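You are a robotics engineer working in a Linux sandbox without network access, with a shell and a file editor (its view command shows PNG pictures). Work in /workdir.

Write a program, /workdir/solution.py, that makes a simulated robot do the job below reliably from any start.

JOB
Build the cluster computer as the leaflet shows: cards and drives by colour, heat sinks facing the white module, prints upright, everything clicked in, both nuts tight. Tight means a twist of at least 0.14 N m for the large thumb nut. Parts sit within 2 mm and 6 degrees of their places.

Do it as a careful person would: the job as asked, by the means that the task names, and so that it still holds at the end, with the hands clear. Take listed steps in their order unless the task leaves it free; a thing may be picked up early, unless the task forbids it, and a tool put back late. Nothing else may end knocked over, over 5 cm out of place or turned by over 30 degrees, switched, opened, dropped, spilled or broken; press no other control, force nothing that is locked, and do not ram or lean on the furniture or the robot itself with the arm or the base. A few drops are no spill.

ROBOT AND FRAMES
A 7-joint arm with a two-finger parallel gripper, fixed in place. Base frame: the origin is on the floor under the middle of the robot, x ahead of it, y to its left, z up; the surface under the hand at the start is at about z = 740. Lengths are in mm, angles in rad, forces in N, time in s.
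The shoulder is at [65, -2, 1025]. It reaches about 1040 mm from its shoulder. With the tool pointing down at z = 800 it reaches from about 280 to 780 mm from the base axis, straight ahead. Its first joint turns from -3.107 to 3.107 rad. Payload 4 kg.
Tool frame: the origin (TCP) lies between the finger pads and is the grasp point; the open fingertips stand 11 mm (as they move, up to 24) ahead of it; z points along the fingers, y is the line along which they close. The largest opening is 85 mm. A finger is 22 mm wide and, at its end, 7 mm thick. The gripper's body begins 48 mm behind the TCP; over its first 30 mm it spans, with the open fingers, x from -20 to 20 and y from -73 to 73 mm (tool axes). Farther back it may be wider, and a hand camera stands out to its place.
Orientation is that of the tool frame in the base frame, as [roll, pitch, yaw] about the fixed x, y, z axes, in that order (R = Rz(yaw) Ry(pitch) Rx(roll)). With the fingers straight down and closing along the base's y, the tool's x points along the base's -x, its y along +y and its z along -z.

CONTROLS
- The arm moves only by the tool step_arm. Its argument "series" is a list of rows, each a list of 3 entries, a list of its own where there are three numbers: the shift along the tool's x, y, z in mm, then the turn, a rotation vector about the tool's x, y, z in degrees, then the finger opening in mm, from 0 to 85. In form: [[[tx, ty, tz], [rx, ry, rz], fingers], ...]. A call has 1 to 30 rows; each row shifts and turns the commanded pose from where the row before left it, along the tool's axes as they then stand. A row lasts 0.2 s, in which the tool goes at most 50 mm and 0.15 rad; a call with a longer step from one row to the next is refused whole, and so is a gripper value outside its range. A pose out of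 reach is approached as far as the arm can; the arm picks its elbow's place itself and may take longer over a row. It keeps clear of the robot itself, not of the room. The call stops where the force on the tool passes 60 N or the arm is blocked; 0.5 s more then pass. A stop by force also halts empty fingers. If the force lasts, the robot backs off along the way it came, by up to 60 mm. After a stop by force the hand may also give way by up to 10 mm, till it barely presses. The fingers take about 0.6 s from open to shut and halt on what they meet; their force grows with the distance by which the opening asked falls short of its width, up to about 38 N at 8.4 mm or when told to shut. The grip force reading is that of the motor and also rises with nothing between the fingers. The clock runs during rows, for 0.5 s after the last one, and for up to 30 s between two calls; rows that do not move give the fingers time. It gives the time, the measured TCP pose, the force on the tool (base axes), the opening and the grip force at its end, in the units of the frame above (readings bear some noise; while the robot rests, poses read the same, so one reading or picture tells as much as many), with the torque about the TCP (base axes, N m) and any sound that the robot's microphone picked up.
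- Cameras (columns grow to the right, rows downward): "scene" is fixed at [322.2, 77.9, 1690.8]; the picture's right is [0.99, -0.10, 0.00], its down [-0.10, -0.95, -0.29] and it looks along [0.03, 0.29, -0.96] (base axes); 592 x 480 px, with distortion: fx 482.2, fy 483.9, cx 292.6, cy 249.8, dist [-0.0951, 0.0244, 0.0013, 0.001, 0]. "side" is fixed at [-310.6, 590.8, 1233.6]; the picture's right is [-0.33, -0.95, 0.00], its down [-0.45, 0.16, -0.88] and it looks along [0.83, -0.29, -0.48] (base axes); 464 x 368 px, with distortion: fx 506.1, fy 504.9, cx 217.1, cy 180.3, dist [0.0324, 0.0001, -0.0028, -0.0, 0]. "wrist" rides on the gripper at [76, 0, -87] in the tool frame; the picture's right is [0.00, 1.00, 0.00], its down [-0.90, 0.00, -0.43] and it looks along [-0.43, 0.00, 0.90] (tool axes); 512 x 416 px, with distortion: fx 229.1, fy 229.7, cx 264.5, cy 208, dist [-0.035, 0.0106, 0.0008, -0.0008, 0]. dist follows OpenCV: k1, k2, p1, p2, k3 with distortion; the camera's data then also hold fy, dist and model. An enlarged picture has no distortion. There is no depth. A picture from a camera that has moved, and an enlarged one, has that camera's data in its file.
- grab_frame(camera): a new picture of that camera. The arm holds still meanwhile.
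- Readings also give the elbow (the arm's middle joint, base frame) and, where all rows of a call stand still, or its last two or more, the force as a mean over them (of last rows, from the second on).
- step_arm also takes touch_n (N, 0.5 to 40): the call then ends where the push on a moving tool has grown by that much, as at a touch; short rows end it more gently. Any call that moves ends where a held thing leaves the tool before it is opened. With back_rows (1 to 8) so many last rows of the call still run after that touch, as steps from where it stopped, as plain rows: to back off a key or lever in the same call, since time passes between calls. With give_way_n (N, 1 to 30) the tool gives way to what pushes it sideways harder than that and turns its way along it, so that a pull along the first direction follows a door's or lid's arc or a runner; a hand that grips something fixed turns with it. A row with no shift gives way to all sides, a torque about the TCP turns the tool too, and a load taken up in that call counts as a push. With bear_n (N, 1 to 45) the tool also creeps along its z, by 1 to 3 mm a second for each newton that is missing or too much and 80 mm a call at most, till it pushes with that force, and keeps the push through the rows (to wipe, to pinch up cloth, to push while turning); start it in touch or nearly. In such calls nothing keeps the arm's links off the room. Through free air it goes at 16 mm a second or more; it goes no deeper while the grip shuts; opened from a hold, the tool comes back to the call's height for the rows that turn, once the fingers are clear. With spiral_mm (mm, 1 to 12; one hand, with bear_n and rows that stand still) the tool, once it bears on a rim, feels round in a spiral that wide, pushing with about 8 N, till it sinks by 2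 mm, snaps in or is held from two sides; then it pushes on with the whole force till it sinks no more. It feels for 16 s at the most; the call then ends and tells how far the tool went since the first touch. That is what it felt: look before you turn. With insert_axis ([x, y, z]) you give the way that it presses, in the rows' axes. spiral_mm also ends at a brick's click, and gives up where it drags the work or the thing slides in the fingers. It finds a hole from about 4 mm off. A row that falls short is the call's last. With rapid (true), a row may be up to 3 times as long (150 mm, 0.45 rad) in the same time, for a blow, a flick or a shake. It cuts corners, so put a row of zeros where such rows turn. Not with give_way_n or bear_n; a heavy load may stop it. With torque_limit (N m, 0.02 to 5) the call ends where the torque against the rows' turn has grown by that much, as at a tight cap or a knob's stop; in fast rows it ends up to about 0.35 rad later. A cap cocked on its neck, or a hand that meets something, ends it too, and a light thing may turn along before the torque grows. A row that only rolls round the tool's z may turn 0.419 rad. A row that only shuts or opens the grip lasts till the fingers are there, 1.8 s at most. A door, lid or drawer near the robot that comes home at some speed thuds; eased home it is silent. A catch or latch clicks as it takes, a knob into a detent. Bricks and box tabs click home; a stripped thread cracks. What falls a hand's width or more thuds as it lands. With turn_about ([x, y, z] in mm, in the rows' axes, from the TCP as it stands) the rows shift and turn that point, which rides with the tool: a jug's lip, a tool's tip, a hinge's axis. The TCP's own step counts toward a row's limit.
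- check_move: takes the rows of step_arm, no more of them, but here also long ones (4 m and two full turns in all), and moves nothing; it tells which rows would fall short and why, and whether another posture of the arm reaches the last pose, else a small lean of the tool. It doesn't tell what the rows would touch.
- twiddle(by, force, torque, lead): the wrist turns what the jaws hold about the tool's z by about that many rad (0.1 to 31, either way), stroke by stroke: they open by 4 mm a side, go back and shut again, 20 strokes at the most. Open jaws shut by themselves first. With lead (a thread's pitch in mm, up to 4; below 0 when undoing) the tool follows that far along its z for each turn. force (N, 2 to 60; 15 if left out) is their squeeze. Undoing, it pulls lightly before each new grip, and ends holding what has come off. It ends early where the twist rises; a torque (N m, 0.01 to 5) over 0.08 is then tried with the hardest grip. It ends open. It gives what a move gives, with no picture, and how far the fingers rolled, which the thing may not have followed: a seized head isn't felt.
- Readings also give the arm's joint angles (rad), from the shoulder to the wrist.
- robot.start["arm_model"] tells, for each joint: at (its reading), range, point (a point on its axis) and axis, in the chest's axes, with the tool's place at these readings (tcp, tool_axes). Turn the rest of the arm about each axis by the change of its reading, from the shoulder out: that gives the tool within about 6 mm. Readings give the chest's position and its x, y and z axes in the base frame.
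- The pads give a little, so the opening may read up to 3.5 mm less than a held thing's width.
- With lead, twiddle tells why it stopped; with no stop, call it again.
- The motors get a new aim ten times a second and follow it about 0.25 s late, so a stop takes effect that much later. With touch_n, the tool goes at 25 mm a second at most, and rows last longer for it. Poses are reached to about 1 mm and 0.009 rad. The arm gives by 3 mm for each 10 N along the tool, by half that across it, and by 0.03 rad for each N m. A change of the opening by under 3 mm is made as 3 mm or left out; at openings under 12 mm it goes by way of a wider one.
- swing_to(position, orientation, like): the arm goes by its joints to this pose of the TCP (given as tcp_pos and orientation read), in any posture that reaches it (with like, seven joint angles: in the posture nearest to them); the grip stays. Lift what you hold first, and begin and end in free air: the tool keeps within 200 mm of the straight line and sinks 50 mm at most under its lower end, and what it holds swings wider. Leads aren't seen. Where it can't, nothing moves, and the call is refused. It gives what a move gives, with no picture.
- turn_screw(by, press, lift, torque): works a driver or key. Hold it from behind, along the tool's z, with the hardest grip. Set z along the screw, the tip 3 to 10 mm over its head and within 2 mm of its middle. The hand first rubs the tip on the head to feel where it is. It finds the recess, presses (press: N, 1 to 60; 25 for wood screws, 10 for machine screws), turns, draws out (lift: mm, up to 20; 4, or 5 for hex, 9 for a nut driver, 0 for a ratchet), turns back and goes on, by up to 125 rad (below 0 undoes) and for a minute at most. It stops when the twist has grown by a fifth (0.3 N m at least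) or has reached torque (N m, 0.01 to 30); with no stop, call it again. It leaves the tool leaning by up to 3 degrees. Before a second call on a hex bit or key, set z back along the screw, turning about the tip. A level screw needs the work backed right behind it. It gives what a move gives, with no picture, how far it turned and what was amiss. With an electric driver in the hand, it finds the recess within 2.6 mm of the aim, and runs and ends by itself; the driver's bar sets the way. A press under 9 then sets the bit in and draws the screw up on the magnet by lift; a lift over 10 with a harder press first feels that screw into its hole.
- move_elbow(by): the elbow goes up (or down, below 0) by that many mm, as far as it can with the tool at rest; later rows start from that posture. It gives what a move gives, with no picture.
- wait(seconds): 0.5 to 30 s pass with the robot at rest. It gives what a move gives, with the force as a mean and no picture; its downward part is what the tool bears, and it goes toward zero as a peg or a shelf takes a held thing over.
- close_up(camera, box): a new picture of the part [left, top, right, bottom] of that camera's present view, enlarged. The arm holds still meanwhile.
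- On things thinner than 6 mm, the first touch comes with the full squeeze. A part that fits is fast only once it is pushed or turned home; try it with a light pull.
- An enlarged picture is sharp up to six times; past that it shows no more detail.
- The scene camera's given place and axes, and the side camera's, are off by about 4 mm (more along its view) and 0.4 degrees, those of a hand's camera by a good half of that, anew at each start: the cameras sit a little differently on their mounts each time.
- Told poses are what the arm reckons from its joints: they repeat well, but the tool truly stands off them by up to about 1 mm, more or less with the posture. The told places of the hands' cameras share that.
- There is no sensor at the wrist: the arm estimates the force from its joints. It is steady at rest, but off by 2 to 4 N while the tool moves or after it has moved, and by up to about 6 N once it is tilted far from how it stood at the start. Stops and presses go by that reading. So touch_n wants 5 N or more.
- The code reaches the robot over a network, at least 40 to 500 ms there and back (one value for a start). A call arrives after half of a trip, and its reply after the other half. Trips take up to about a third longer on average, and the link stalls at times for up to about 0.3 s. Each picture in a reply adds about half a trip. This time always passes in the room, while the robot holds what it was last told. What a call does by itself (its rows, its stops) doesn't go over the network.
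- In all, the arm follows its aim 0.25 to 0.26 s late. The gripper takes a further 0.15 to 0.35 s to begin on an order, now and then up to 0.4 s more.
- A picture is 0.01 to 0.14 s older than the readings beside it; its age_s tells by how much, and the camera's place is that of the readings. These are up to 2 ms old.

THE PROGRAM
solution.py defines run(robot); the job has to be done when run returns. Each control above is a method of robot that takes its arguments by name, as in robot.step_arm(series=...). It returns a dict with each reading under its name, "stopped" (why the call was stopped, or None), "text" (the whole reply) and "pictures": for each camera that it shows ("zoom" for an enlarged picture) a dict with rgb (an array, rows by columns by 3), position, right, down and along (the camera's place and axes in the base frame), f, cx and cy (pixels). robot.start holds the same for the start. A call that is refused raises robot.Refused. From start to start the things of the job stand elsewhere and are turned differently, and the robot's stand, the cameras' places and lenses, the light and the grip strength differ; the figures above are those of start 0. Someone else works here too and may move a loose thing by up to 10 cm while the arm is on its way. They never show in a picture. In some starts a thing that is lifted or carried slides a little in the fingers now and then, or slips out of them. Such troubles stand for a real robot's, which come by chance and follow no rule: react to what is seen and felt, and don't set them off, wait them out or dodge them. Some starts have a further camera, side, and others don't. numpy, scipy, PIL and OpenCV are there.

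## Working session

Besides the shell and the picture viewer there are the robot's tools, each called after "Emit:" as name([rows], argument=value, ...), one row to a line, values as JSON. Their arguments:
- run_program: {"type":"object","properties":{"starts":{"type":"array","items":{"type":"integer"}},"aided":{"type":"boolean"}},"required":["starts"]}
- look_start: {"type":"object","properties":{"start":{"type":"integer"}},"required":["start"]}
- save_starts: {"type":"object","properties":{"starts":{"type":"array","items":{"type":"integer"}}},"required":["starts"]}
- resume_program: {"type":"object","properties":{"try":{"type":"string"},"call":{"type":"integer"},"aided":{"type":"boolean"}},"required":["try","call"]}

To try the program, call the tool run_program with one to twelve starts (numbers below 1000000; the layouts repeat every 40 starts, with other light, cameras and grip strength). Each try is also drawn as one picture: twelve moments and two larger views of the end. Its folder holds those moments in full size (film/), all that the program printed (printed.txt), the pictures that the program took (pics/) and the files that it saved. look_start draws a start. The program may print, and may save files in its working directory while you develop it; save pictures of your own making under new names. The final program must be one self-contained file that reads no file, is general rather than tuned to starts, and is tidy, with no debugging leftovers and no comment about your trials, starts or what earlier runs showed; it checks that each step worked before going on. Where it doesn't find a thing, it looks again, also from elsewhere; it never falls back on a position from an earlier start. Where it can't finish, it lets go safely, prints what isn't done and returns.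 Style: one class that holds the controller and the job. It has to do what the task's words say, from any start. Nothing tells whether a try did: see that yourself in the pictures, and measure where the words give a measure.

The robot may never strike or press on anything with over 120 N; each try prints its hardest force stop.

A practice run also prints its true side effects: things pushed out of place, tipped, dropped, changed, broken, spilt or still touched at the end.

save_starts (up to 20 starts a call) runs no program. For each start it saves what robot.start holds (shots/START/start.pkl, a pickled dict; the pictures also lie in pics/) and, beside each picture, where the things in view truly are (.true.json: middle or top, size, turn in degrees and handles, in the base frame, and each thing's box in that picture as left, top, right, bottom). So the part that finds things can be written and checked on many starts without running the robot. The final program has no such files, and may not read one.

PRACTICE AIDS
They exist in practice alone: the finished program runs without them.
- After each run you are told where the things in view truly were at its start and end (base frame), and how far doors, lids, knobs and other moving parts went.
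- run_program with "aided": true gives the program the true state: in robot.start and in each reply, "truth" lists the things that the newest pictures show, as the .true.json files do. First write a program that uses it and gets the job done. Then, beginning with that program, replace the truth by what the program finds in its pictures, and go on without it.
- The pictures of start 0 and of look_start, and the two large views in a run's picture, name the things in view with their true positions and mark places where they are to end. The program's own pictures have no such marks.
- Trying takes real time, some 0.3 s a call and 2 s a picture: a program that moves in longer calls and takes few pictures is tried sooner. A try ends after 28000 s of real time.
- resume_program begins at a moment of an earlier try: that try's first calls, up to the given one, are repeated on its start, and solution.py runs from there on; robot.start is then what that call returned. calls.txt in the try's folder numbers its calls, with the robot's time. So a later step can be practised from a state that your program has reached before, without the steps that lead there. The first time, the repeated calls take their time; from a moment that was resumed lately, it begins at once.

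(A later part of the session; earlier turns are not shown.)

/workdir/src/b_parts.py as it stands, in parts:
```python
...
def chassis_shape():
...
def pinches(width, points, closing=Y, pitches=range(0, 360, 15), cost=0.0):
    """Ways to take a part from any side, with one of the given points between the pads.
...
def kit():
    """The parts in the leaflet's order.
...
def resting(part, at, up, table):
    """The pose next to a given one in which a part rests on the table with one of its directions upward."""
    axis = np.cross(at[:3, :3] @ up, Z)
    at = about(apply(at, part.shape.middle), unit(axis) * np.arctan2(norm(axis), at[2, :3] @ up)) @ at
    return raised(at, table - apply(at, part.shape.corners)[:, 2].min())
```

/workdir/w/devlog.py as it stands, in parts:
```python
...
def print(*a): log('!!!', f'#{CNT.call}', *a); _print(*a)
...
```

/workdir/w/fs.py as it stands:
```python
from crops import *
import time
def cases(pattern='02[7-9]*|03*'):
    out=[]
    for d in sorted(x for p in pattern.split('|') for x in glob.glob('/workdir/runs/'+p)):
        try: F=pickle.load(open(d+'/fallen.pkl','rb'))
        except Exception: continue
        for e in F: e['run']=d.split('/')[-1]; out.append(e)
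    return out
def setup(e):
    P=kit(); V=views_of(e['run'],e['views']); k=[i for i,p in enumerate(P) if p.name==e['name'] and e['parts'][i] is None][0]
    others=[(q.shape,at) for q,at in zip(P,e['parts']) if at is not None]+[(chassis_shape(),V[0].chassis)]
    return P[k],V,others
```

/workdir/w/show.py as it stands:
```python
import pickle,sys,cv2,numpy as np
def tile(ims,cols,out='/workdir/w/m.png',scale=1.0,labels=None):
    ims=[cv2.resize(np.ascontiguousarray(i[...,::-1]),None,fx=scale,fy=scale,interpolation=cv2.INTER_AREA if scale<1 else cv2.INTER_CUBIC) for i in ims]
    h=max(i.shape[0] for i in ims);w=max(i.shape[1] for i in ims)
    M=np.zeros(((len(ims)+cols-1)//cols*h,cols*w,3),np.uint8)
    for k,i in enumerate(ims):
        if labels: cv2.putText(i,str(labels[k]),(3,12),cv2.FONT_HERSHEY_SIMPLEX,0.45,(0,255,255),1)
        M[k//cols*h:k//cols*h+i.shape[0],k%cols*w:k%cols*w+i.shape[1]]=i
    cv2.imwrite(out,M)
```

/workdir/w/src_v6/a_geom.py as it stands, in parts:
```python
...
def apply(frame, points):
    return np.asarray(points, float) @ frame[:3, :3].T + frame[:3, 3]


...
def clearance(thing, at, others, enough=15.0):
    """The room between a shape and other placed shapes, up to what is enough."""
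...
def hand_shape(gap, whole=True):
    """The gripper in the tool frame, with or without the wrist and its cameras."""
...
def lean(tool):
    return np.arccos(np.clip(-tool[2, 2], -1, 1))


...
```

```bash
cd /workdir; sed -n 410,810p src/d_job.py
```

```text
    def strain_at_seat(self, part, tool, width):
        return self.best_pose(part, self.chassis @ part.seat, tool, width + 6, part.entry + 10)[0]

    def plan(self, part):
        """Chooses the hold that suits both where a part is and its seat, or else the first step of a detour."""
        best, least, self.stage = None, np.inf, None
        for hold in sorted(part.holds, key=lambda hold: hold.cost):
            if hold.cost < least and part.at[2, 2] > 0.8:
                cost, source = self.best_pose(part, part.at, hold.grip, hold.gap, 30)
                if hold.cost + cost < least:
                    cost += self.strain_at_seat(part, hold.tool, hold.width)
                    if hold.cost + cost < least:
                        best, least = (hold, source), hold.cost + cost
        if best:
            self.hold, part.at = best
        elif not (part.upset and self.plan_detour(part)):
            part.at, part.hint, part.upset = None, part.at[:3, 3], True
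            raise Trouble('the hand has no room to take it')

    def plan_detour(self, part):
        """Finds the easiest chain of grips and of stages on the mat that leads to a part's seat; tells if there is one."""
        others = self.surroundings(apart_from=part)
        if self.ground is None:
            self.ground = ground_map(self.look_about(), self.chassis[:3, 3], others)
        final = [hold for hold in part.holds if not hold.rolled]
        ways, finish = [], []
        for number, hold in enumerate(final + part.spare):
            if distance(apply(inv(hold.tool), part.shape.skin), hand_shape(hold.width + 1).solids) > 0.2:
                cost = self.strain_at_seat(part, hold.tool, hold.width) if number < len(final) else np.inf
                ways.append(hold)
                finish.append(min(cost, REGRIP) if part.pivots and number < len(final) else cost)
        stages = [resting(part, pose(spot, (bearing(spot) + yaw) * Z) @ pose(-part.shape.middle), up, self.table - 0.5)
                  for spot in self.ground.spots for up in part.ups for yaw in np.arange(8) * np.pi / 4]
        steps = np.array([[hold.cost + self.strain_on_mat(stage @ hold.tool, hold.gap) for hold in ways] for stage in stages])
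        steps = steps.reshape(-1, len(ways))
        steps += np.array([crowding(self.ground, apply(stage, part.shape.skin[::4])) / 100 for stage in stages])[:, None]
        worth = finish
        for _ in range(4):
            onward = steps + (steps + worth).min(1, keepdims=True) + REGRIP
            worth = np.minimum(finish, onward.min(0, initial=np.inf))
        least = np.inf
        for k, (spare, risk) in product(np.argsort(worth), ((10, 0.0), (5, 1.0))):
            hold, gap = ways[k], ways[k].width + spare
            tool, cost = part.at @ hold.grip, hold.cost + risk + worth[k]
            if cost + self.strain(tool, gap, (), 30) < least:
                cost += self.strain_on_mat(tool, gap, others)
                stage = None if worth[k] == finish[k] else stages[onward[:, k].argmin()]
                if cost < least and (stage is None or self.strain(stage @ hold.tool, gap, others, 30) < np.inf):
                    least, self.hold, self.stage, hold.gap = cost, hold, stage, gap
        return least < np.inf

    # ------------------------------------------------------------ taking a part

    def confirm(self, part, between_fingers=False):
        """Checks in a close picture that a loose part is still where it was seen, and refines its pose.

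        Tells whether it has changed only a little. Between the fingers, too little shows to judge its colours.
        """
        spread = 2.0 if between_fingers else 4.0
        view = self.look(bounds(part.shape, part.at, 2 * spread))
        found = settle(part, part.at, [view], self.surroundings(apart_from=part), spread)
        if found.support < 0.4 or not between_fingers and (found.support < 0.53 or found.match < 0.15):
            part.decoys.append(apply(part.at, part.key.centre))
            part.at, part.hint = None, part.at[:3, 3]
            raise Trouble('it is not where it was seen')
        if not part.upset and found.at[2, 3] < self.table - 2.5:
            part.hint, part.upset = part.at[:3, 3], True
            raise Trouble('it no longer stands as it did')
        step, part.at = offset(part.at, found.at), found.at
        return norm(step[:3]) < 2 * spread and norm(step[3:]) < 0.2

    def take(self, part):
        """Picks a part up."""
        self.clicked = False
        if abs(self.state['joint angles'][2]) > 0.8:
            self.move(self.aloft(self.tool, 60))
            self.swing(self.tool)
        if part.at is not None and part.hint is not None:
            found = self.examine(part, part.at)
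            part.at, part.hint = (found.at, None) if found else (None, part.hint)
        if part.at is None:
            self.hunt(part)
        for _ in range(3):
            self.plan(part)
            self.gap = self.hold.gap
            self.travel(drawn_in(backed(part.at @ self.hold.grip, 55)))
            if self.confirm(part):
                break
        if not part.upset:
            self.move(backed(part.at @ self.hold.grip, 30))
        if not self.nudge(part.at @ self.hold.grip, touch_n=LIGHT_TOUCH):
            if self.tool[2, 3] - (part.at @ self.hold.grip)[2, 3] > 1.5:
                self.snags.append(part.at @ self.hold.grip)
                raise Trouble('the fingers met something beside it')
        if not self.confirm(part, between_fingers=True):
            raise Trouble('it does not lie as it seemed to')
        if norm(offset(self.tool, part.at @ self.hold.grip)[:3]) > 1.8:
            self.nudge(part.at @ self.hold.grip, touch_n=LIGHT_TOUCH)
        step = offset(self.hold.grip, inv(part.at) @ self.tool) * (1, 0, 1, 0, 1, 0)
        self.set_gap(0.0)
        if not -4 < self.state['finger_gap'] - self.hold.width < 2.5:
            raise Trouble('the fingers did not close on it squarely')
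        self.held, self.in_hand = part, inv(moved(self.hold.tool, step))
        self.gripped = self.in_hand
        way_out = part.at[:3, 2] if part.at[2, 2] > 0.8 and part.kind != 'backplane' else Z
        if not self.move(pose((part.stand + 15) * way_out) @ self.tool, stride=10):
            raise Trouble('it would not come up')

    def check_heat_sink(self):
        """Makes sure which way round the held card is."""
        part = self.held
        self.move(self.aloft(self.tool))
        view = self.look(bounds(part.shape, self.tool @ self.in_hand, 8))
        if fin_evidence(self.feel(view, ()).at, view) < 0:
            half_turn = pose(turn=np.pi * Z)
            part.at, self.in_hand, self.gripped = part.at @ half_turn, self.in_hand @ half_turn, self.gripped @ half_turn

    def feel(self, view, others):
        """Measures how the held part sits between the fingers, where it may have slid."""
        def fitted(start, spread, widths):
            return fit(self.held.shape, start, [view], others, spread, frame, widths)

        frame, start = view.tool @ pose(15 * Z), view.tool @ self.gripped
        found = fitted(start, (1.0, 0.7, 1.0, 0.01, 0.02, 0.01), (1.0, 0.5, 0.3))
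        slid = max((fitted(frame @ pose(down * Z, pitch * Y) @ inv(frame) @ start, (4, 0.7, 4, 0.04, 0.1, 0.01),
                           (3.0, 1.5, 0.7, 0.3)) for down in (0, 6) for pitch in (0, -0.2, 0.2)),
                   key=lambda other: other.support)
        if slid.support > max(found.support + 0.07, 0.4):
            found, self.gripped = slid, inv(view.tool) @ slid.at
        self.in_hand = inv(view.tool) @ found.at
        return found

    def let_go(self):
        """Opens the fingers and draws them back."""
        self.held = None
        self.set_gap(self.hold.width + 6)
        self.draw_back(45)

    def lower_to(self, at):
        """Brings the held part to a pose in which it rests on something, until it touches."""
        part = self.held
        self.travel(drawn_in(raised(at @ inv(self.in_hand), part.stand + 25)))
        self.feel(self.look(bounds(part.shape, self.tool @ self.in_hand, 8)), ())
        if self.nudge(raised(at @ inv(self.in_hand), part.stand + 5), touch_n=LIGHT_TOUCH):
            self.move(raised(self.tool, -part.stand - 15), touch_n=LIGHT_TOUCH, stride=3)

    def set_down(self, at):
        """Leaves the held part at a pose in which it rests."""
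        part = self.held
        self.lower_to(at)
        part.at, self.stage = self.tool @ self.in_hand, None
        part.hint, part.upset = part.at[:3, 3], True
        self.let_go()

    def straighten(self):
        """Stands the held part on the mat and swings the hand up over it, so that the pads turn on its sides."""
        part, hand = self.held, inv(self.in_hand)
        if self.ground is None:
            self.ground = ground_map(self.look_about(), self.chassis[:3, 3], self.surroundings())
        body = part.shape.solids[0]
        side = body.centre + body.half * [(x, 0, z) for x in np.linspace(-0.7, 0.7, 7) for z in np.linspace(-1, 1, 21)]
        aside, _, ahead = apply(self.in_hand, side).T
        pivot = np.average(side, 0, 1e-6 + (abs(aside) < 10) * (ahead < finger_reach(self.hold.width)))
        swing = np.arctan2(hand[0, 2], -hand[2, 2]) * Y
        others = self.surroundings()
        self.lower_to(min((pose(spot, yaw * Z) for spot in self.ground.spots for yaw in np.arange(12) * np.pi / 6),
                          key=lambda at: sum(self.strain_on_mat(at @ about(pivot, share * swing) @ hand, self.hold.width, others)
                                             for share in (0, 1))))
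        at, hand = self.tool @ self.in_hand, inv(self.in_hand)
        self.follow([raised(at, -1 - 2.5 * share) @ about(pivot, share * swing) @ hand for share in np.linspace(0, 1, 14)])
        self.gripped = self.in_hand = inv(self.tool) @ at
        self.move(raised(self.tool, 25))
        self.feel(self.look(bounds(part.shape, self.tool @ self.in_hand, 15)), ())

    # ------------------------------------------------------------ building a part in

    def sight(self, seat, reach=1.0):
        """Measures the held part and its seat in one picture; gives the tool pose that has the part seated."""
        part, assembly = self.held, self.assembly()
        around = apply(self.chassis @ seat, 25 * reach * np.array([X, Y, -X, -Y]))
        view = self.look(np.vstack([around] + [bounds(part.shape, at, 3) for at in (self.tool @ self.in_hand, self.chassis @ seat)]))
        held = self.feel(view, [(assembly, self.chassis)])
        found = fit(assembly, self.chassis, [view], [(part.shape, held.at)],
                    (reach, reach, 0.3, 0.002, 0.002, 0.005 * reach), self.chassis @ seat, (reach, reach / 2, 0.5, 0.3))
        if found.support < 0.36 and reach > 1:
            centre = self.chassis[:3, 3]
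            if not self.spot_chassis(self.peer(centre, posture(self.tool)[5], 380), centre, 180):
                raise Trouble('the chassis is not where it was')
            raise Trouble('the chassis has been moved')
        self.place_chassis((found.at + self.chassis) / 2)
        return found.at @ seat @ inv(self.in_hand)

    def short_of(self, seated):
        """How far the held part is from its seat: sideways, and in height."""
        step = (self.tool @ self.in_hand - seated @ self.in_hand)[:3, 3]
        return norm(step[:2]), step[2]

    def bring(self, part):
        """Carries the held part to the chassis and lines it up just over its seat; gives that seat."""
        for _ in range(2):
            cost, goal = self.best_pose(part, self.chassis @ part.seat, inv(self.in_hand), self.hold.width, part.entry + 5)
            if goal is None or cost == np.inf:
                self.set_down(part.at)
                raise Trouble('it has slid too far in the fingers')
            seat, before = inv(self.chassis) @ goal, self.in_hand
            self.travel(self.aloft(raised(goal, part.entry + 10) @ inv(self.in_hand)))
            seated = self.sight(seat, 2.0)
            if norm(offset(before, self.in_hand) / (3, 3, 3, 0.05, 0.05, 0.05)) < 1:
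                break
        self.move(raised(seated, max(self.short_of(seated)[1] - 25, part.entry + 10)))
        for _ in range(4):
            if not self.nudge(raised(seated, part.entry + 3), stride=15, touch_n=LIGHT_TOUCH):
                self.draw_back(8)
            seated = self.sight(seat)
            if self.short_of(seated)[0] < 0.6:
                break
        return seat

    def push(self, force):
        """Pushes straight down up to a force."""
        self.move(raised(self.tool, -0.3 * force - 10), stride=2, touch_n=force)

    def feel_in(self, force):
        """Feels round for the opening under the held part, then pushes."""
        self.move(pause=5, bear_n=force, spiral_mm=3.0, insert_axis=(self.tool[:3, :3].T @ -Z).tolist())

    def insert(self, part):
        """Sets the held part into its seat, as far as the grip can push it, and lets go."""
        if part.kind == 'card':
            self.check_heat_sink()
        if part.pivots and self.in_hand[2, 2] > -0.95 and self.strain_at_seat(part, inv(self.in_hand), self.hold.width) > REGRIP:
            self.straighten()
        seat = self.bring(part)
        self.clicked = False
        self.move(raised(self.tool, -part.entry - 12), touch_n=LIGHT_TOUCH, stride=5)
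        short = self.short_of(self.sight(seat))[1]
        if short > part.snug and not self.clicked:
            self.feel_in(10)
            short = self.short_of(self.sight(seat))[1]
        allowed = part.snug
        if part.snap and short < part.snug:
            grip = self.in_hand
            self.push(part.snap)
            if not self.clicked:
                short = self.short_of(self.sight(seat))[1]
                if short > 3 and norm((self.in_hand - grip)[:3, 3]) < 2.5:
                    self.feel_in(part.snap)
                    short, allowed = self.short_of(self.sight(seat))[1], 3.0
        if short > allowed and not self.clicked:
            raise Trouble('it would not go into its seat')
        part.seated, part.at = True, self.chassis @ part.seat if self.clicked else self.tool @ self.in_hand
        self.let_go()

    def check_seat(self, part):
        """Looks whether a part that was lost over its seat has dropped into it."""
        seat = self.chassis @ part.seat
        if part.at is None and part.hint is not None and norm((part.hint - seat[:3, 3])[:2]) < 50:
            self.travel(self.viewpoint(apply(seat, part.shape.middle), np.clip(posture(self.tool)[5], -2, 2), 220, 0.35))
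            view, others = self.look(bounds(part.shape, seat, 12)), self.surroundings()
            found = max((fit(part.shape, raised(seat, height), [view], others, (0.7, 0.7, 2, 0.02, 0.02, 0.02))
                         for height in (0, part.snug - 1.5)), key=lambda found: found.support)
            if found.support > 0.53 and colour_match(part.shape, found.at, [view], others) > 0.25:
                part.seated, part.at, part.hint = True, found.at, None

    def height_in_seat(self, part):
        """Checks that a part which was let go stands in its seat; tells how far over its end place."""
        view = self.look(bounds(part.shape, part.at, 8))
        found = fit(part.shape, part.at, [view], self.surroundings(apart_from=part), (0.7, 0.7, 2, 0.02, 0.02, 0.02),
                    widths=(2.0, 1.0, 0.5, 0.3))
        if found.support < 0.3:
            part.seated, part.at, part.hint, part.upset = False, None, part.at[:3, 3], True
            raise Trouble('it did not stay in its seat')
        return found.at[2, 3] - (self.chassis @ part.seat)[2, 3]

    def press_home(self, part):
        """Presses with shut fingers on a part that stands in its seat."""
        top = pointing_down((SLOTS['green'] * (part.kind == 'backplane'), 0, part.shape.corners[:, 2].max() + finger_reach(0)), 0)
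        tool = min((self.chassis @ part.seat @ top @ pose(turn=turn * Z) for turn in (0, np.pi)),
                   key=lambda tool: abs(posture(tool)[5] - posture(self.tool)[5]) + 10 * (not in_reach(tool)))
        self.gap = 0.0
        self.travel(raised(tool, 30))
        self.move(raised(tool, -6), touch_n=LIGHT_TOUCH, stride=5)
        for force in (30, 40):
            if not self.clicked:
                self.push(force)
        self.draw_back(15)
        part.at = self.chassis @ part.seat
        self.gap = self.hold.width + 6
        self.draw_back(25)

    def tighten(self, part):
        """Runs a nut down its rod in rolls that keep within the wrist's turn, until it resists twice in a row."""
        rod, resisted = (self.chassis @ part.seat)[:3, 3], 0
        for _ in range(24):
            self.gap = 28.0
            tool = pointing_down(np.r_[rod[:2], part.at[2, 3] + 2.5 + finger_reach(20)], bearing(rod) + 2.0)
            if norm(self.tool[:3, 3] - tool[:3, 3]) > 10:
                self.travel(raised(tool, 20))
            roll = posture(self.tool)[5] - posture(tool)[5]
            self.follow([self.tool @ pose(turn=share * roll * Z) for share in np.linspace(0, 1, 2 + int(abs(roll) / 0.4))])
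            if not self.move(tool, touch_n=LIGHT_TOUCH):
                raise Trouble('the fingers met something beside it')
            self.note(self.robot.twiddle(by=4.0, lead=NUT_PITCH, torque=NUT_TWIST))
            part.at = raised(part.at, -NUT_PITCH * self.state['fingers rolled'] / (2 * np.pi))
            part.at[2, 3] = max(part.at[2, 3], rod[2])
            stopped = self.state['stopped'] or ''
            if stopped and 'twist' not in stopped:
                raise Trouble(stopped)
            resisted = resisted + 1 if stopped else 0
            if resisted == 2:
                self.draw_back(45)
                return
        raise Trouble('it would not come tight')

    def secure(self, part):
        """Does what a part in its seat still needs, and checks the outcome."""
        self.height_in_seat(part)
        if part.kind == 'nut':
            self.tighten(part)
        elif part.snap and not self.clicked:
            self.press_home(part)
        else:
            return
        height = self.height_in_seat(part)
        if part.kind == 'nut' and height > 3:
            part.at = raised(self.chassis @ part.seat, height)
            raise Trouble('it stands too high')
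        if part.snap and not self.clicked:
            part.seated, part.at, part.upset = False, raised(self.chassis @ part.seat, height), True
            part.hint = part.at[:3, 3]
            raise Trouble('it did not click in')

    # ------------------------------------------------------------ the job

    def build_in(self, part):
        """Takes one part to its place; after a mishap it clears the hand and goes on from how things stand."""
        self.ground, self.snags, mishaps = None, [], []
        for _ in range(20):
            try:
                self.check_seat(part)
                if not part.seated:
                    if not self.held:
                        self.take(part)
                    if self.stage is not None:
                        self.set_down(self.stage)
                        continue
                    self.insert(part)
                self.secure(part)
                part.done, part.at = True, self.chassis @ part.seat
                return
            except Trouble as trouble:
                print(f'{part.name}: {trouble}')
                mishaps.append(str(trouble))
                self.recover(part, len(mishaps) % 3 == 0)
                if mishaps.count(mishaps[-1]) > (2 if 'nowhere' in mishaps[-1] else 5):
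                    break
        raise Trouble(f'the {part.name} could not be built in')

    def recover(self, part, start_over):
        """Takes the hand out of harm's way; to start over, it puts its load back and will try another hold."""
        try:
            if not self.held and self.hold:
                self.set_gap(max(self.gap, self.hold.width + 6))
            self.draw_back(part.entry + 10 if self.held else 45)
            if self.hold and start_over and not part.seated:
                self.hold.cost += 2
                part.upset = True
                if self.held:
                    self.set_down(part.at)
                elif part.at is not None:
                    part.at, part.hint = None, part.at[:3, 3]
        except Trouble as trouble:
            print(f'{part.name}: {trouble}')

    def build(self):
        try:
            self.find_chassis()
            self.calibrate()
            self.survey()
            for part in self.parts:
                self.inspect_hint(part)
            for part in self.parts:
                self.build_in(part)
        except Trouble as trouble:
            print(f'Stopping: {trouble}.')
        self.retire()
        missing = [part.name for part in self.parts if not part.done]
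        print(f'Not built in: {", ".join(missing)}.' if missing else 'The cluster computer is built.')

    def retire(self):
        """Leaves the hand empty and high over the work."""
        try:
            if self.held:
                self.set_down(self.held.at)
            self.move(self.aloft(self.tool, 80))
        except Trouble as trouble:
            print(f'While clearing the hand: {trouble}.')


def run(robot):
    Builder(robot).build()
```

```bash
cd /workdir; cat w/t23.py; echo ------; cat w/tq.py; echo ------; cat w/devlog.py; echo -----; cat w/quick.py; echo -----; cat w/drop2.py; cat w/mk.sh; cat w/ed.py
```

```text
exec(open('/workdir/w/tq.py').read().split("if __name__")[0])
for k in (6,7,9):
    b=builder('025_start279',k); p=b.parts[k]; O=b.surroundings(apart_from=p); seat=b.chassis@p.seat
    for pitch in (30,35,40,45,50,60):
        row=[]
        for lift in (0,8):
            W=[w for w in pinches(44,[70*Z],Y,(pitch,-pitch)) if w.tool[0,2]>0 and w.tool[2,0]>0]
            # lowest point of the hand when the card lies heat sink down
            lie=resting(p,np.eye(4),p.ups[1],0)
            row.append(' '.join(f"{min(clearance(hand_shape(g),raised(seat,lift)@w.tool,O) for g in (44,50)):.0f}"+('' if apply(lie@w.tool,hand_shape(54).corners)[:,2].min()>0.5 else 'x') for w in W))
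        print(k,pitch,f'{np.degrees(lean(lie@W[0].tool)):.0f}',' | '.join(row))
------
# offline planner statistics
import os,sys,time
exec(open('/workdir/w/dev.py').read())
exec(compile(open('/workdir/src/d_job.py').read(),'d','exec'))
from crops import views_of
def builder(run,k):
    b=Builder.__new__(Builder); d=pickle.load(open(f'/workdir/runs/{run}/state_{k}.pkl','rb')); b.parts=kit(); b.chassis_shape=chassis_shape()
    for p,q in zip(b.parts,d.pop('_parts')): vars(p).update(q)
    b.leaflets=[(leaflet_shape(130,3),a) for a in d.pop('_leaflets')]; vars(b).update(d); b.held=None; b.snags=[]; b.stage=None
    return b
def ground(run,b):
    V=views_of(run,range(12,30))
    for v in V: v.cover+=b.leaflets
    return ground_map(V,b.chassis[:3,3],b.surroundings())
def chain(b,p):
    out=[]
    for _ in range(6):
        try: b.plan(p)
        except Trouble: return out+['NONE']
        h=b.hold; s=f'{h.width}@{np.degrees(lean(p.at@h.grip)):.0f}({b.strain_on_mat(p.at@h.grip,h.gap)-2*lean(p.at@h.grip):.1f})'
        if b.stage is None: return out+[s+f'>seat{np.degrees(np.arccos(-h.tool[2,2])):.0f}({b.strain_at_seat(p,h.tool,h.width):.1f})']
        out.append(s+f'>{np.degrees(lean(b.stage@h.tool)):.0f}'); p.at=raised(b.stage,0.5)
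    return out+['LOOP']
if __name__=='__main__':
  rng=np.random.default_rng(1)
  for run in sys.argv[2:]:
    for k in eval(sys.argv[1]):
        if not os.path.exists(f'/workdir/runs/{run}/state_{k}.pkl'): continue
        b=builder(run,k); p=b.parts[k]; home=p.at; p.at=None; b.ground=ground(run,b); p.pivots=False; p.upset=True
        if home is None: continue
        for _ in range(200):
            up=p.ups[rng.integers(len(p.ups))]; at=resting(p,pose(home[:3,3]+np.r_[rng.normal(0,35,2),0],rng.uniform(0,6.28)*Z),up,b.table)
            if clearance(p.shape,at,b.surroundings())>1 and crowding(b.ground,apply(at,p.shape.skin[::4]))<12*len(p.shape.skin[::4]): break
        p.at=at; t0=time.time(); print(run[-3:],k,p.name,np.round(up,1),*chain(b,p),f'{time.time()-t0:.0f}s',flush=True)
------


# ===== development only
import time, pickle, os, traceback, sys
np.set_printoptions(suppress=True, precision=2, linewidth=220)
START = int(os.getcwd().split('start')[-1]) if 'start' in os.getcwd() else 0
LOG = open('log.txt', 'w'); T0 = time.time(); CNT = SimpleNamespace(call=0, pic=0, fit=0); _print = print
def log(*a): _print(*a, file=LOG, flush=True)
def print(*a): log('!!!', f'#{CNT.call}', *a); _print(*a)
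def deg(v): return np.round(np.asarray(v) * [1, 1, 1, 57.3, 57.3, 57.3], 2)
def pp(f): return np.r_[f[:3, 3], np.degrees([heading(f), np.arccos(min(1, abs(f[2, 2])))])].round(1)
def pq(part, f): return f'{apply(f, part.shape.middle).round(0)} up {f[2, :3].round(2)}'
def extra(st):
    known = ('clock', 'tcp_pos', 'orientation', 'force', 'wrist_torque', 'finger_gap', 'grasp_force', 'joint', 'elbow', 'chest', 'mean force', 'stops so far')
    return ' | '.join(l for l in st['text'].split('\n') if not l.startswith(known))
class Spy:
    def __init__(s, r): s.r = r; s.start = r.start; s.Refused = r.Refused
    def __getattr__(s, n):
        def f(**k):
            CNT.call += 1; out = getattr(s.r, n)(**k)
            if n == 'close_up' and out.get('truth'):
                for t in out['truth']['things'] if isinstance(out['truth'], dict) else out['truth']: TRUTH[t['name'], tuple(t['centre'])] = (CNT.call, t)
            if n not in ('close_up', 'grab_frame', 'step_arm'): log(f'  #{CNT.call}', n, {a: np.round(b, 2).tolist() for a, b in k.items() if a != 'series'}, out.get('tcp_pos'), 'F', out.get('force'), 'T', out.get('wrist_torque'), out.get('finger_gap'), f"t={out.get('clock')}", extra(out))
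            elif n == 'step_arm' and extra(out): log(f'  #{CNT.call} says', extra(out).replace('the force on the tool changed by as much as was asked; the commanded pose now lies on the row\'s line, as far along as the tool got', 'touch'))
            elif 'heard' in out['text']: log(f'  #{CNT.call} says', out['text'])
            return out
        return f
_fit = fit
def overlay(v, items, others=()):
    im = np.clip(v.rgb * 1.25, 0, 255).astype(np.uint8)
    for th, at, col in items:
        pl = edges_in_view(th, at, v, others)[0]
        for p in project(v, apply(at, pl)): cv2.circle(im, (int(p[0] * 16), int(p[1] * 16)), 13, col, -1, cv2.LINE_AA, 4)
    return im
def mark(v, thing, at, others=()):
    if not hasattr(v, 'n'): return
    base = getattr(v, 'drawn', None); im = overlay(v, [(thing, at, (255, 0, 255) if base is None else (0, 255, 255))], others)
    if base is not None: im = np.where((im != np.clip(v.rgb * 1.25, 0, 255).astype(np.uint8)).any(2)[..., None], im, base)
    v.drawn = im; os.makedirs('ov', exist_ok=True); cv2.imwrite(f'ov/{v.n:03d}.jpg', im[..., ::-1])
FITS = []
def fit(thing, at, views, others, spread, frame=None, *a, **k):
    r = _fit(thing, at, views, others, spread, frame, *a, **k)
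    who = sys._getframe(1).f_code.co_name
    if who == 'fitted': FITS.append(r)
    elif who not in ('settle', 'leaflet'):
        log(f'    fit[{who}] pic{getattr(views[-1], "n", "?")} step', deg(r.step), f'sup {r.support:.2f} n {r.seen:.0f} at', pp(r.at)); mark(views[-1], thing, r.at, others)
    return r
_settle = settle
def settle(part, at, views, others, *a):
    r = _settle(part, at, views, others, *a)
    if sys._getframe(1).f_code.co_name == 'confirm':
        log(f'    confirm pic{views[-1].n} step', deg(offset(at, r.at)), f'sup {r.support:.2f} match {r.match:.2f} n {r.seen:.0f} at', pp(r.at)); mark(views[-1], part.shape, r.at, others)
    return r
_search = search
def search(part, *a):
    r = _search(part, *a); seen = []
    if sys._getframe(1).f_code.co_name == 'search_fallen': return r
    for f in r:
        if all(norm((f.at - g.at)[:3, 3]) > 8 for g in seen): seen.append(f)
    log('    search', part.name, ' | '.join(f'{f.score:.2f} ({f.support:.2f}/{f.match:.2f}) {pp(f.at)[[0, 1, 3]].round()}' for f in seen[:3])); return r
_fallen = search_fallen
FALLEN = []
def search_fallen(part, views, centre, radius, others, starts=()):
    t0 = time.process_time(); r = _fallen(part, views, centre, radius, others, starts); seen = []
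    for f in r:
        if all(norm(apply(f.at, part.shape.corners) - apply(g.at, part.shape.corners)).max() > (8 if starts else 60) for g in seen): seen.append(f)
    log(f'    fallen pics {views[0].n}-{views[-1].n} {time.process_time() - t0:.0f}s', ' | '.join(f'{f.score:.2f} ({f.support:.2f}/{f.match:.2f}) {pq(part, f.at)}' for f in seen[:3]), 'TRUE', true_of(part, centre))
    FALLEN.append(dict(name=part.name, views=[v.n for v in views], centre=centre, radius=radius, starts=list(starts), best=r[0].at if r else None, true=true_of(part, centre), parts=[p.at if p is not part else None for p in ME[0].parts])); pickle.dump(FALLEN, open('fallen.pkl', 'wb'))
    if r and starts:
        for v in views: mark(v, part.shape, r[0].at, others)
    return r
TRUTH = {}; ME = []
def true_of(part, centre):
    T = [t for k, (n, t) in TRUTH.items() if t['name'].split()[-1] == part.kind and (' ' not in part.name or t['name'].split()[0] == part.name.split()[0]) and CNT.call - n < 12]
    return [(t['centre'], t['tilt'], t['yaw']) for t in sorted(T, key=lambda t: norm(np.array(t['centre']) - centre))]
_fins = fin_evidence
def fin_evidence(at, view):
    r = _fins(at, view)
    if sys._getframe(1).f_code.co_name == 'check_heat_sink': log(f'    fins pic{view.n} {r:.3f}', 'FLIPPED' if r < 0 else '')
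    return r
KEEP = ('at', 'hint', 'decoys', 'seated', 'done', 'upset')
class Dev(Builder):
    def __init__(s, robot, state=None):
        spy = Spy(robot); ME.append(s)
        if state: spy.start = {**robot.start, 'pictures': pickle.load(open('/workdir/shots/0/start.pkl', 'rb'))['pictures']}
        Builder.__init__(s, spy)
        if state: s.restore(f'/workdir/runs/{state}.pkl'); s.note(robot.start)
    def follow(s, poses, **k):
        goal = poses[-1]; ok = None
        try: ok = Builder.follow(s, poses, **k)
        finally: log(f'  #{CNT.call} move', pp(goal), 'miss', deg(offset(goal, s.tool)), {a: b for a, b in k.items() if a != 'insert_axis'} or '', 'F', s.state['force'], 'gap', s.state['finger_gap'], f"t={s.state['clock']}", '' if ok else 'STOP')
        return ok
    def enlarge(s, *a, **k):
        v = Builder.enlarge(s, *a, **k); CNT.pic += 1; v.n = CNT.call
        os.makedirs('views', exist_ok=True)
        pickle.dump(dict(n=v.n, camera=v.camera, told=v.told, f=v.f, centre=v.centre, rgb=v.rgb, tool=v.tool, gap=s.state['finger_gap'], chassis=s.chassis, in_hand=s.in_hand, gripped=s.gripped, mat=s.mat, leaflets=[l[1] for l in s.leaflets], held=s.held and s.held.name, parts=[(p.name, p.at, p.done) for p in s.parts]), open(f'views/{v.n:03d}.pkl', 'wb'))
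        return v
    def save(s, tag):
        d = {k: v for k, v in vars(s).items() if k not in ('robot', 'parts', 'held', 'state', 'chassis_shape', 'leaflets')}
        d['_parts'] = [{k: v for k, v in vars(p).items() if k in KEEP} for p in s.parts]; d['_leaflets'] = [l[1] for l in s.leaflets]
        d['_held'] = None if s.held is None else [p is s.held for p in s.parts].index(True)
        d['_call'] = CNT.call; pickle.dump(d, open(f'state_{tag}.pkl', 'wb')); log(f'== saved {tag} at call {CNT.call} t={s.state["clock"]} real {time.time() - T0:.0f} cpu {time.process_time():.0f} joints', s.state['joint angles'])
    def restore(s, f):
        d = pickle.load(open(f, 'rb'))
        for p, q in zip(s.parts, d.pop('_parts')): vars(p).update(q)
        CNT.call = d.pop('_call'); h = d.pop('_held'); s.held = None if h is None else s.parts[h]; s.leaflets = [(leaflet_shape(130, 3), at) for at in d.pop('_leaflets')]
        vars(s).update(d); s.state = s.robot.start
    def build_in(s, part):
        k = [p is part for p in s.parts].index(True); s.save(str(k)); log('=====', k, part.name); Builder.build_in(s, part)
    def recover(s, part, *a):
        s.save(f'c{CNT.call}'); Builder.recover(s, part, *a)
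    def carry_on(s, last=99):
        try:
            for k, part in enumerate(s.parts):
                if not part.done and k <= last: s.build_in(part)
        except Trouble as trouble: print(f'Stopping: {trouble}.')
        s.retire()
    def orbit(s, heights=(260, 290, 260, 290)):
        centre = apply(s.chassis, (0, 10, 20)); V = []
        for twist, h in zip((-2.0, -0.7, 0.7, 2.0), heights):
            s.travel(s.viewpoint(centre, twist, h)); V.append(s.look(bounds(s.assembly(), s.chassis, 3))); log('orbit', V[-1].n)
        ch = _fit(s.chassis_shape, s.chassis, V, [(p.shape, p.at) for p in s.parts if p.done], (2, 2, 1, .002, .002, .01)).at
        for p in s.parts:
            if p.done:
                r = _fit(p.shape, ch @ p.seat, V, s.surroundings(apart_from=p), (2, 2, 3, .03, .03, .03 if p.turns < 3 else 1e-4)); log('   END', p.name, deg(r.step), f'sup {r.support:.2f} n {r.seen:.0f}')
    def feel(s, view, others):
        FITS.clear(); g = s.gripped; r = Builder.feel(s, view, others)
        log(f'    feel pic{view.n} sup {FITS[0].support:.2f} wide {max(f.support for f in FITS[1:]):.2f} n {r.seen:.0f} in hand', deg(offset(s.hold.tool, inv(s.in_hand))), 'SLID' if s.gripped is not g else ''); mark(view, s.held.shape, r.at, others); return r
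    def sight(s, seat, *a):
        m = Builder.sight(s, seat, *a); log('    sight miss', deg(offset(m @ s.in_hand, s.tool @ s.in_hand))); return m
    def height_in_seat(s, part):
        h = Builder.height_in_seat(s, part); log(f'    height in seat {h:.1f} clicked {s.clicked}'); return h
    def plan(s, part):
        t0 = time.process_time(); Builder.plan(s, part); h = s.hold
        log('    plan', h.width, h.tool[:3, 3], f'cost {h.cost:.2f} gap {h.gap}', posture(part.at @ h.grip), f'{time.process_time() - t0:.1f}s', 'along', h.tool[:3, 2], 'STAGE ' + pq(part, s.stage) + f' lean {np.degrees(lean(s.stage @ h.tool)):.0f}' if s.stage is not None else '')
    def straighten(s):
        log('    straighten from', s.in_hand[2, :3], inv(s.in_hand)[:3, 3]); Builder.straighten(s); log('    straightened to', s.in_hand[2, :3], inv(s.in_hand)[:3, 3])
    def calibrate(s):
        Builder.calibrate(s); log('calibrated', pp(s.chassis), deg(offset(np.eye(4), s.camera_error)), s.mat)
    def survey(s):
        log('survey'); Builder.survey(s); log('  leaflets', [pp(l[1]) for l in s.leaflets], 'unknown', [p.name for p in s.parts if p.at is None])
def guarded(f):
    try: f()
    except Exception: log(traceback.format_exc()); _print('EXC', traceback.format_exc().splitlines()[-1])
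-----
class Quick(Dev):
    def tighten(s, part):
        if START % 4 == 0 and part is s.parts[13]: return Dev.tighten(s, part)
        s.clicked = True
-----
class Dropper(Quick):
    todo = ()
    def travel(s, goal):
        if s.held and not s.held.upset and [p is s.held for p in s.parts].index(True) in s.todo: s.drop(goal)
        Dev.travel(s, goal)
    def check_heat_sink(s):
        if not s.held.upset and [p is s.held for p in s.parts].index(True) in s.todo: s.drop(s.aloft(raised(s.chassis @ s.held.seat, 30) @ inv(s.in_hand)))
        Dev.check_heat_sink(s)
    def drop(s, goal):
        part = s.held; k = [p is part for p in s.parts].index(True); s.todo = [j for j in s.todo if j != k]
        rng = np.random.default_rng(START * 100 + k); way = [s.aloft(s.tool), s.aloft(goal)]
        poses = [s.tool] + path(s.tool, way[0], 45) + path(way[0], way[1], 45)
        row = int(rng.choice([0, 1, 1, 2, 2, 3, 3, 4, 5])); poses = poses[:row + 6]; log('DROP', part.name, 'row', row)
        steps = [offset(a, b) for a, b in zip(poses, poses[1:])]
        rows = [[st[:3].round(3).tolist(), np.degrees(st[3:]).round(3).tolist(), 0.0 if i < row else s.hold.width + 14.0] for i, st in enumerate(steps)]
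        s.held = None; s.gap = s.hold.width + 14.0; s.note(s.robot.step_arm(series=rows))
        part.at, part.hint, part.upset, part.decoys = None, poses[min(row + 1, len(poses) - 1)][:3, 3], True, []
        raise Trouble('DROPPED')
    def some(s, only):
        s.find_chassis(); s.calibrate(); s.survey()
        for k in only: s.inspect_hint(s.parts[k])
        s.rest(only)
    def rest(s, only):
        for k in only:
            if s.parts[k].done or (k >= 15 and not s.parts[k - 9].done): continue
            try: s.build_in(s.parts[k])
            except Trouble as t:
                print('GAVE UP', t); s.retire()
        s.retire()
#!/bin/bash
cat /workdir/src/[a-d]_*.py /workdir/w/devlog.py - > /workdir/solution.py
A,B,C,D=['/workdir/src/'+x for x in ('a_geom.py','b_parts.py','c_find.py','d_job.py')]
def sub(f, old, new):
    s=open(f).read(); assert s.count(old)==1, (s.count(old), old[:70]); open(f,'w').write(s.replace(old,new))
def between(f, a, b, new):
    s=open(f).read(); i=s.index(a); j=s.index(b,i+1); open(f,'w').write(s[:i]+new+s[j:])
```

```bash
cd /workdir; ls runs | tail -50; cat w/rec.sh w/brief.sh; cat w/ov.py; cat w/tg.py
```

```text
020_start181
020_start182
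020_start40
021_start163
021_start168
021_start169
021_start171
021_start174
021_start181
021_start182
021_start188
021_start189
021_start192
021_start196
021_start199
022_start203
022_start210
022_start217
022_start221
023_start210
024_start249
024_start254
024_start258
024_start259
024_start260
024_start261
024_start263
024_start272
025_start268
025_start273
025_start279
025_start281
025_start283
025_start284
025_start291
025_start294
025_start299
025_start301
026_start0
026_start15
026_start2
026_start40
026_start5
026_start80
027_start15
027_start40
028_start0
028_start14
028_start15
028_start5
#!/bin/bash
# the recovery story of a log, short
grep -E "=====|!!!|DROP |fallen pics|STAGE|straighten|Error|FLIPPED|plan .*" "$1" | awk '/=====/{h=$0; on=0; next} /!!!|DROP/{if(!on){print h}; on=1} on{print}' | sed -E "s/ +/ /g; s/\. / /g; s/\.\]/]/g; s/\.0,/,/g;s/\.0\]/]/g; s/\.0\)/)/g; s/ \| .* TRUE/ TRUE/; s/\), \(.*//; s/fallen pics//; s/ [0-9.]+s / /; s/gap [0-9.]+ //" | cut -c1-${2:-200}
#!/bin/bash
# brief view of a log: parts, troubles, sounds, spirals, slides, end state
grep -E "=====|!!!|heard|spiral|SLID|FLIPPED|END|Error|unknown|height in|left the|slip" "$1" | sed -E "s/the commanded pose is now the measured one//; s/ +/ /g; s/move \[[^]]*\] miss \[[^]]*\]//" | cut -c1-${2:-170}
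import sys,cv2,numpy as np,glob,pickle
from show import tile
# ov.py size cols run:n,n,n ...
size=int(sys.argv[1]); ims=[];L=[]
for a in sys.argv[3:]:
    d,ns=a.split(':')
    for n in ns.split(','):
        raw=n.endswith('r'); n=int(n.rstrip('r')); im=None if raw else cv2.imread(f'/workdir/runs/{d}/ov/{n:03d}.jpg')
        im=np.clip(pickle.load(open(f'/workdir/runs/{d}/views/{n:03d}.pkl','rb'))['rgb']*1.25,0,255).astype(np.uint8) if im is None else im[...,::-1]
        s=size/max(im.shape[:2]); ims.append(cv2.resize(im,None,fx=s,fy=s,interpolation=cv2.INTER_AREA)); L.append(n)
tile(ims,int(sys.argv[2]),labels=L)
from fs import *
import os
C=cases(os.environ.get('RUNS','027*')); sel=eval(sys.argv[1]) if len(sys.argv)>1 else range(len(C))
for i in sel:
    e=C[i]
    for a,b in ((5,162),(165,211)):
        if a<=i<=b and e['run'][:3]=='027': e["parts"]=pickle.load(open(f"/tmp/parts{a}.pkl","rb"))
    p,V,others=setup(e); t0=time.time()
    R=search_fallen(p,V,e['centre'],e['radius'],others,[] if len(sys.argv)>2 else e['starts'])
    T=[t for t in e['true'] if not any(o is not None and q.name==p.name and norm(apply(o,q.shape.middle)-t[0])<5 for q,o in zip(kit(),e['parts']))] if p.kind in('guide','pillar') else e['true']
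    if not T or not R: print(i,p.name,'no truth',(f'{R[0].score:.2f}',R[0].at[2,:3]) if R else ''); continue
    c,tilt,yaw=T[0]
    def err(f): return norm(apply(f.at,p.shape.middle)-c), abs(np.degrees(np.arccos(f.at[2,2]))-tilt)
    good=[f for f in R if err(f)[0]<4.5 and (err(f)[1]<7 or p.kind in('pillar','fan','plate'))]; bad=[f for f in R if err(f)[0]>30]; amb=[f for f in R if not any(f is g for g in good+bad)]
    ok=bool(good) and good[0] is R[0]
    print(i,e['run'][-3:],e['views'][0],p.name,f"r{e['radius']:.0f} t{tilt} d{norm((e['centre']-c)[:2]):.0f}",'ok  ' if ok else 'FAIL',f'good {good[0].score:.2f} err {err(good[0])[0]:.1f} {err(good[0])[1]:.0f}' if good else 'good -',f'near {amb[0].score:.2f} {err(amb[0])[0]:.0f} {err(amb[0])[1]:.0f}' if amb else '',f'far {bad[0].score:.2f}' if bad else '',f'up {R[0].at[2,:3].round(2)}',f'{time.time()-t0:.0f}s',flush=True)
```

```bash
cd /workdir/w; cat > t24.py <<'E'
exec(open('/workdir/w/tq.py').read().split("if __name__")[0])
P=kit(); ch=chassis_shape()
base=[(ch,np.eye(4))]+[(p.shape,p.seat) for p in P[:6]]
p=P[7]
for label,O,up in (('down, free -x',base+[(q.shape,q.seat) for q in P[8:10]],1),('up, neighbour +x',base+[(q.shape,q.seat) for q in P[8:10]],0)):
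  print(label)
  for z in (70,72,74):
    for pitch in (35,40,45,50,55,60):
        lie=resting(p,np.eye(4),p.ups[up],0)
        W=[w for w in pinches(44,[z*Z],Y,(pitch,-pitch)) if (lie@w.tool)[2,2]<-0.3 and (lie@w.tool)[2,0]>0]
        print(z,pitch,f'lean {np.degrees(lean(lie@W[0].tool)):.0f}',' '.join(f"{min(clearance(hand_shape(g),p.seat@w.tool,O) for g in (44,50)):4.1f}/{apply(lie@w.tool,hand_shape(54).corners)[:,2].min():4.1f}" for w in W))
E
OMP_NUM_THREADS=1 python t24.py
```

```text
down, free -x
70 35 lean 61  7.0/-4.7 11.0/-1.4 14.9/ 3.0  6.2/-6.7 15.0/ 5.0  5.9/-7.3
70 40 lean 56  7.1/-4.6 11.6/-0.8 15.0/ 3.3  6.7/-5.9 15.0/ 5.3  6.8/-6.3
70 45 lean 51  6.9/-4.4 11.9/-0.1 15.0/ 3.6  7.4/-5.0 15.0/ 5.7  7.9/-5.2
70 50 lean 46  6.9/-4.4 12.2/ 0.4 15.0/ 3.7  8.2/-4.3 15.0/ 5.8  9.2/-4.3
70 55 lean 41  6.9/-4.4 12.7/ 0.9 13.4/ 3.7  9.3/-3.5 14.9/ 5.9 10.5/-3.4
70 60 lean 36  4.3/-4.3 11.3/ 1.4 10.3/ 3.8 10.4/-2.7 11.8/ 5.9 11.8/-2.4
72 35 lean 61  7.0/-5.0 11.2/-1.6 14.9/ 2.7  6.3/-6.9 15.0/ 4.8  6.5/-7.5
72 40 lean 56  7.1/-4.9 11.6/-1.0 15.0/ 3.0  7.0/-6.1 15.0/ 5.1  7.7/-6.5
72 45 lean 51  6.9/-4.7 11.9/-0.3 15.0/ 3.4  7.9/-5.2 15.0/ 5.5  8.9/-5.4
72 50 lean 46  6.9/-4.6 12.3/ 0.2 15.0/ 3.5  9.0/-4.5 15.0/ 5.6 10.3/-4.5
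72 55 lean 41  6.9/-4.6 12.7/ 0.7 14.6/ 3.5 10.1/-3.7 15.0/ 5.6 11.6/-3.6
72 60 lean 36  5.3/-4.5 12.3/ 1.2 11.3/ 3.6 11.3/-2.9 12.8/ 5.7 12.8/-2.6
74 35 lean 61  7.0/-5.2 11.3/-1.8 14.9/ 2.5  6.8/-7.1 15.0/ 4.6  7.6/-7.7
74 40 lean 56  7.1/-5.1 11.6/-1.2 15.0/ 2.8  7.8/-6.3 15.0/ 4.9  8.9/-6.7
74 45 lean 51  6.9/-4.9 12.0/-0.5 15.0/ 3.2  8.9/-5.4 15.0/ 5.3 10.2/-5.7
74 50 lean 46  6.9/-4.9 12.5/-0.0 15.0/ 3.3 10.0/-4.7 15.0/ 5.4 11.5/-4.7
74 55 lean 41  6.9/-4.8 13.1/ 0.4 15.0/ 3.3 11.2/-3.9 15.0/ 5.4 12.7/-3.8
74 60 lean 36  6.3/-4.7 13.3/ 0.9 12.3/ 3.4 12.3/-3.1 13.8/ 5.5 13.8/-2.8
up, neighbour +x
70 35 lean 50  1.9/-5.0  1.9/-0.5 -0.0/ 3.1  7.4/-5.3 -0.0/ 5.2  8.9/-5.5
70 40 lean 45  0.5/-5.0  0.5/-0.0 -0.0/ 3.1  6.0/-4.6 -0.0/ 5.3  7.5/-4.6
70 45 lean 40 -0.0/-4.9 -0.0/ 0.4 -0.0/ 3.2  4.4/-3.9 -0.0/ 5.3  5.9/-3.7
70 50 lean 35 -0.8/-4.8 -0.0/ 1.0 -0.0/ 3.3  2.8/-3.0 -0.0/ 5.4  4.3/-2.7
70 55 lean 30 -5.9/-4.5 -0.0/ 1.5 -0.7/ 3.4  0.1/-2.1 -1.1/ 5.5  1.6/-1.5
70 60 lean 25 -6.4/-4.2 -3.3/ 2.1 -2.6/ 3.5 -4.3/-1.1 -2.6/ 5.5 -2.8/-0.4
72 35 lean 50  3.1/-4.8  3.1/-0.3 -0.0/ 3.3  8.6/-5.1 -0.0/ 5.4 10.1/-5.3
72 40 lean 45  1.7/-4.8  1.7/ 0.1 -0.0/ 3.3  7.2/-4.5 -0.0/ 5.4  8.7/-4.5
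72 45 lean 40  0.3/-4.8  0.3/ 0.6 -0.0/ 3.4  5.8/-3.7 -0.0/ 5.5  7.3/-3.5
72 50 lean 35 -0.0/-4.6 -0.0/ 1.1 -0.0/ 3.5  4.3/-2.8 -0.0/ 5.6  5.8/-2.5
72 55 lean 30 -4.8/-4.4 -0.0/ 1.7 -0.0/ 3.6  1.2/-1.9 -0.0/ 5.6  2.7/-1.4
72 60 lean 25 -7.2/-4.0 -2.3/ 2.3 -2.6/ 3.7 -3.3/-0.9 -2.6/ 5.7 -1.8/-0.2
74 35 lean 50  4.2/-4.6  4.2/-0.1  0.0/ 3.5  9.7/-5.0 -0.0/ 5.6 11.2/-5.2
74 40 lean 45  3.0/-4.6  3.0/ 0.3  0.0/ 3.5  8.5/-4.3 -0.0/ 5.6 10.0/-4.3
74 45 lean 40  1.7/-4.6  1.7/ 0.8 -0.0/ 3.6  7.2/-3.5 -0.0/ 5.7  8.7/-3.3
74 50 lean 35  0.3/-4.4  0.3/ 1.3 -0.0/ 3.6  5.8/-2.7 -0.0/ 5.7  7.3/-2.3
74 55 lean 30 -3.6/-4.2  0.0/ 1.9 -0.0/ 3.8  2.4/-1.7 -0.0/ 5.8  3.9/-1.2
74 60 lean 25 -7.7/-3.9 -1.3/ 2.5 -2.2/ 3.9 -2.3/-0.8 -1.7/ 5.9 -0.8/-0.0
```

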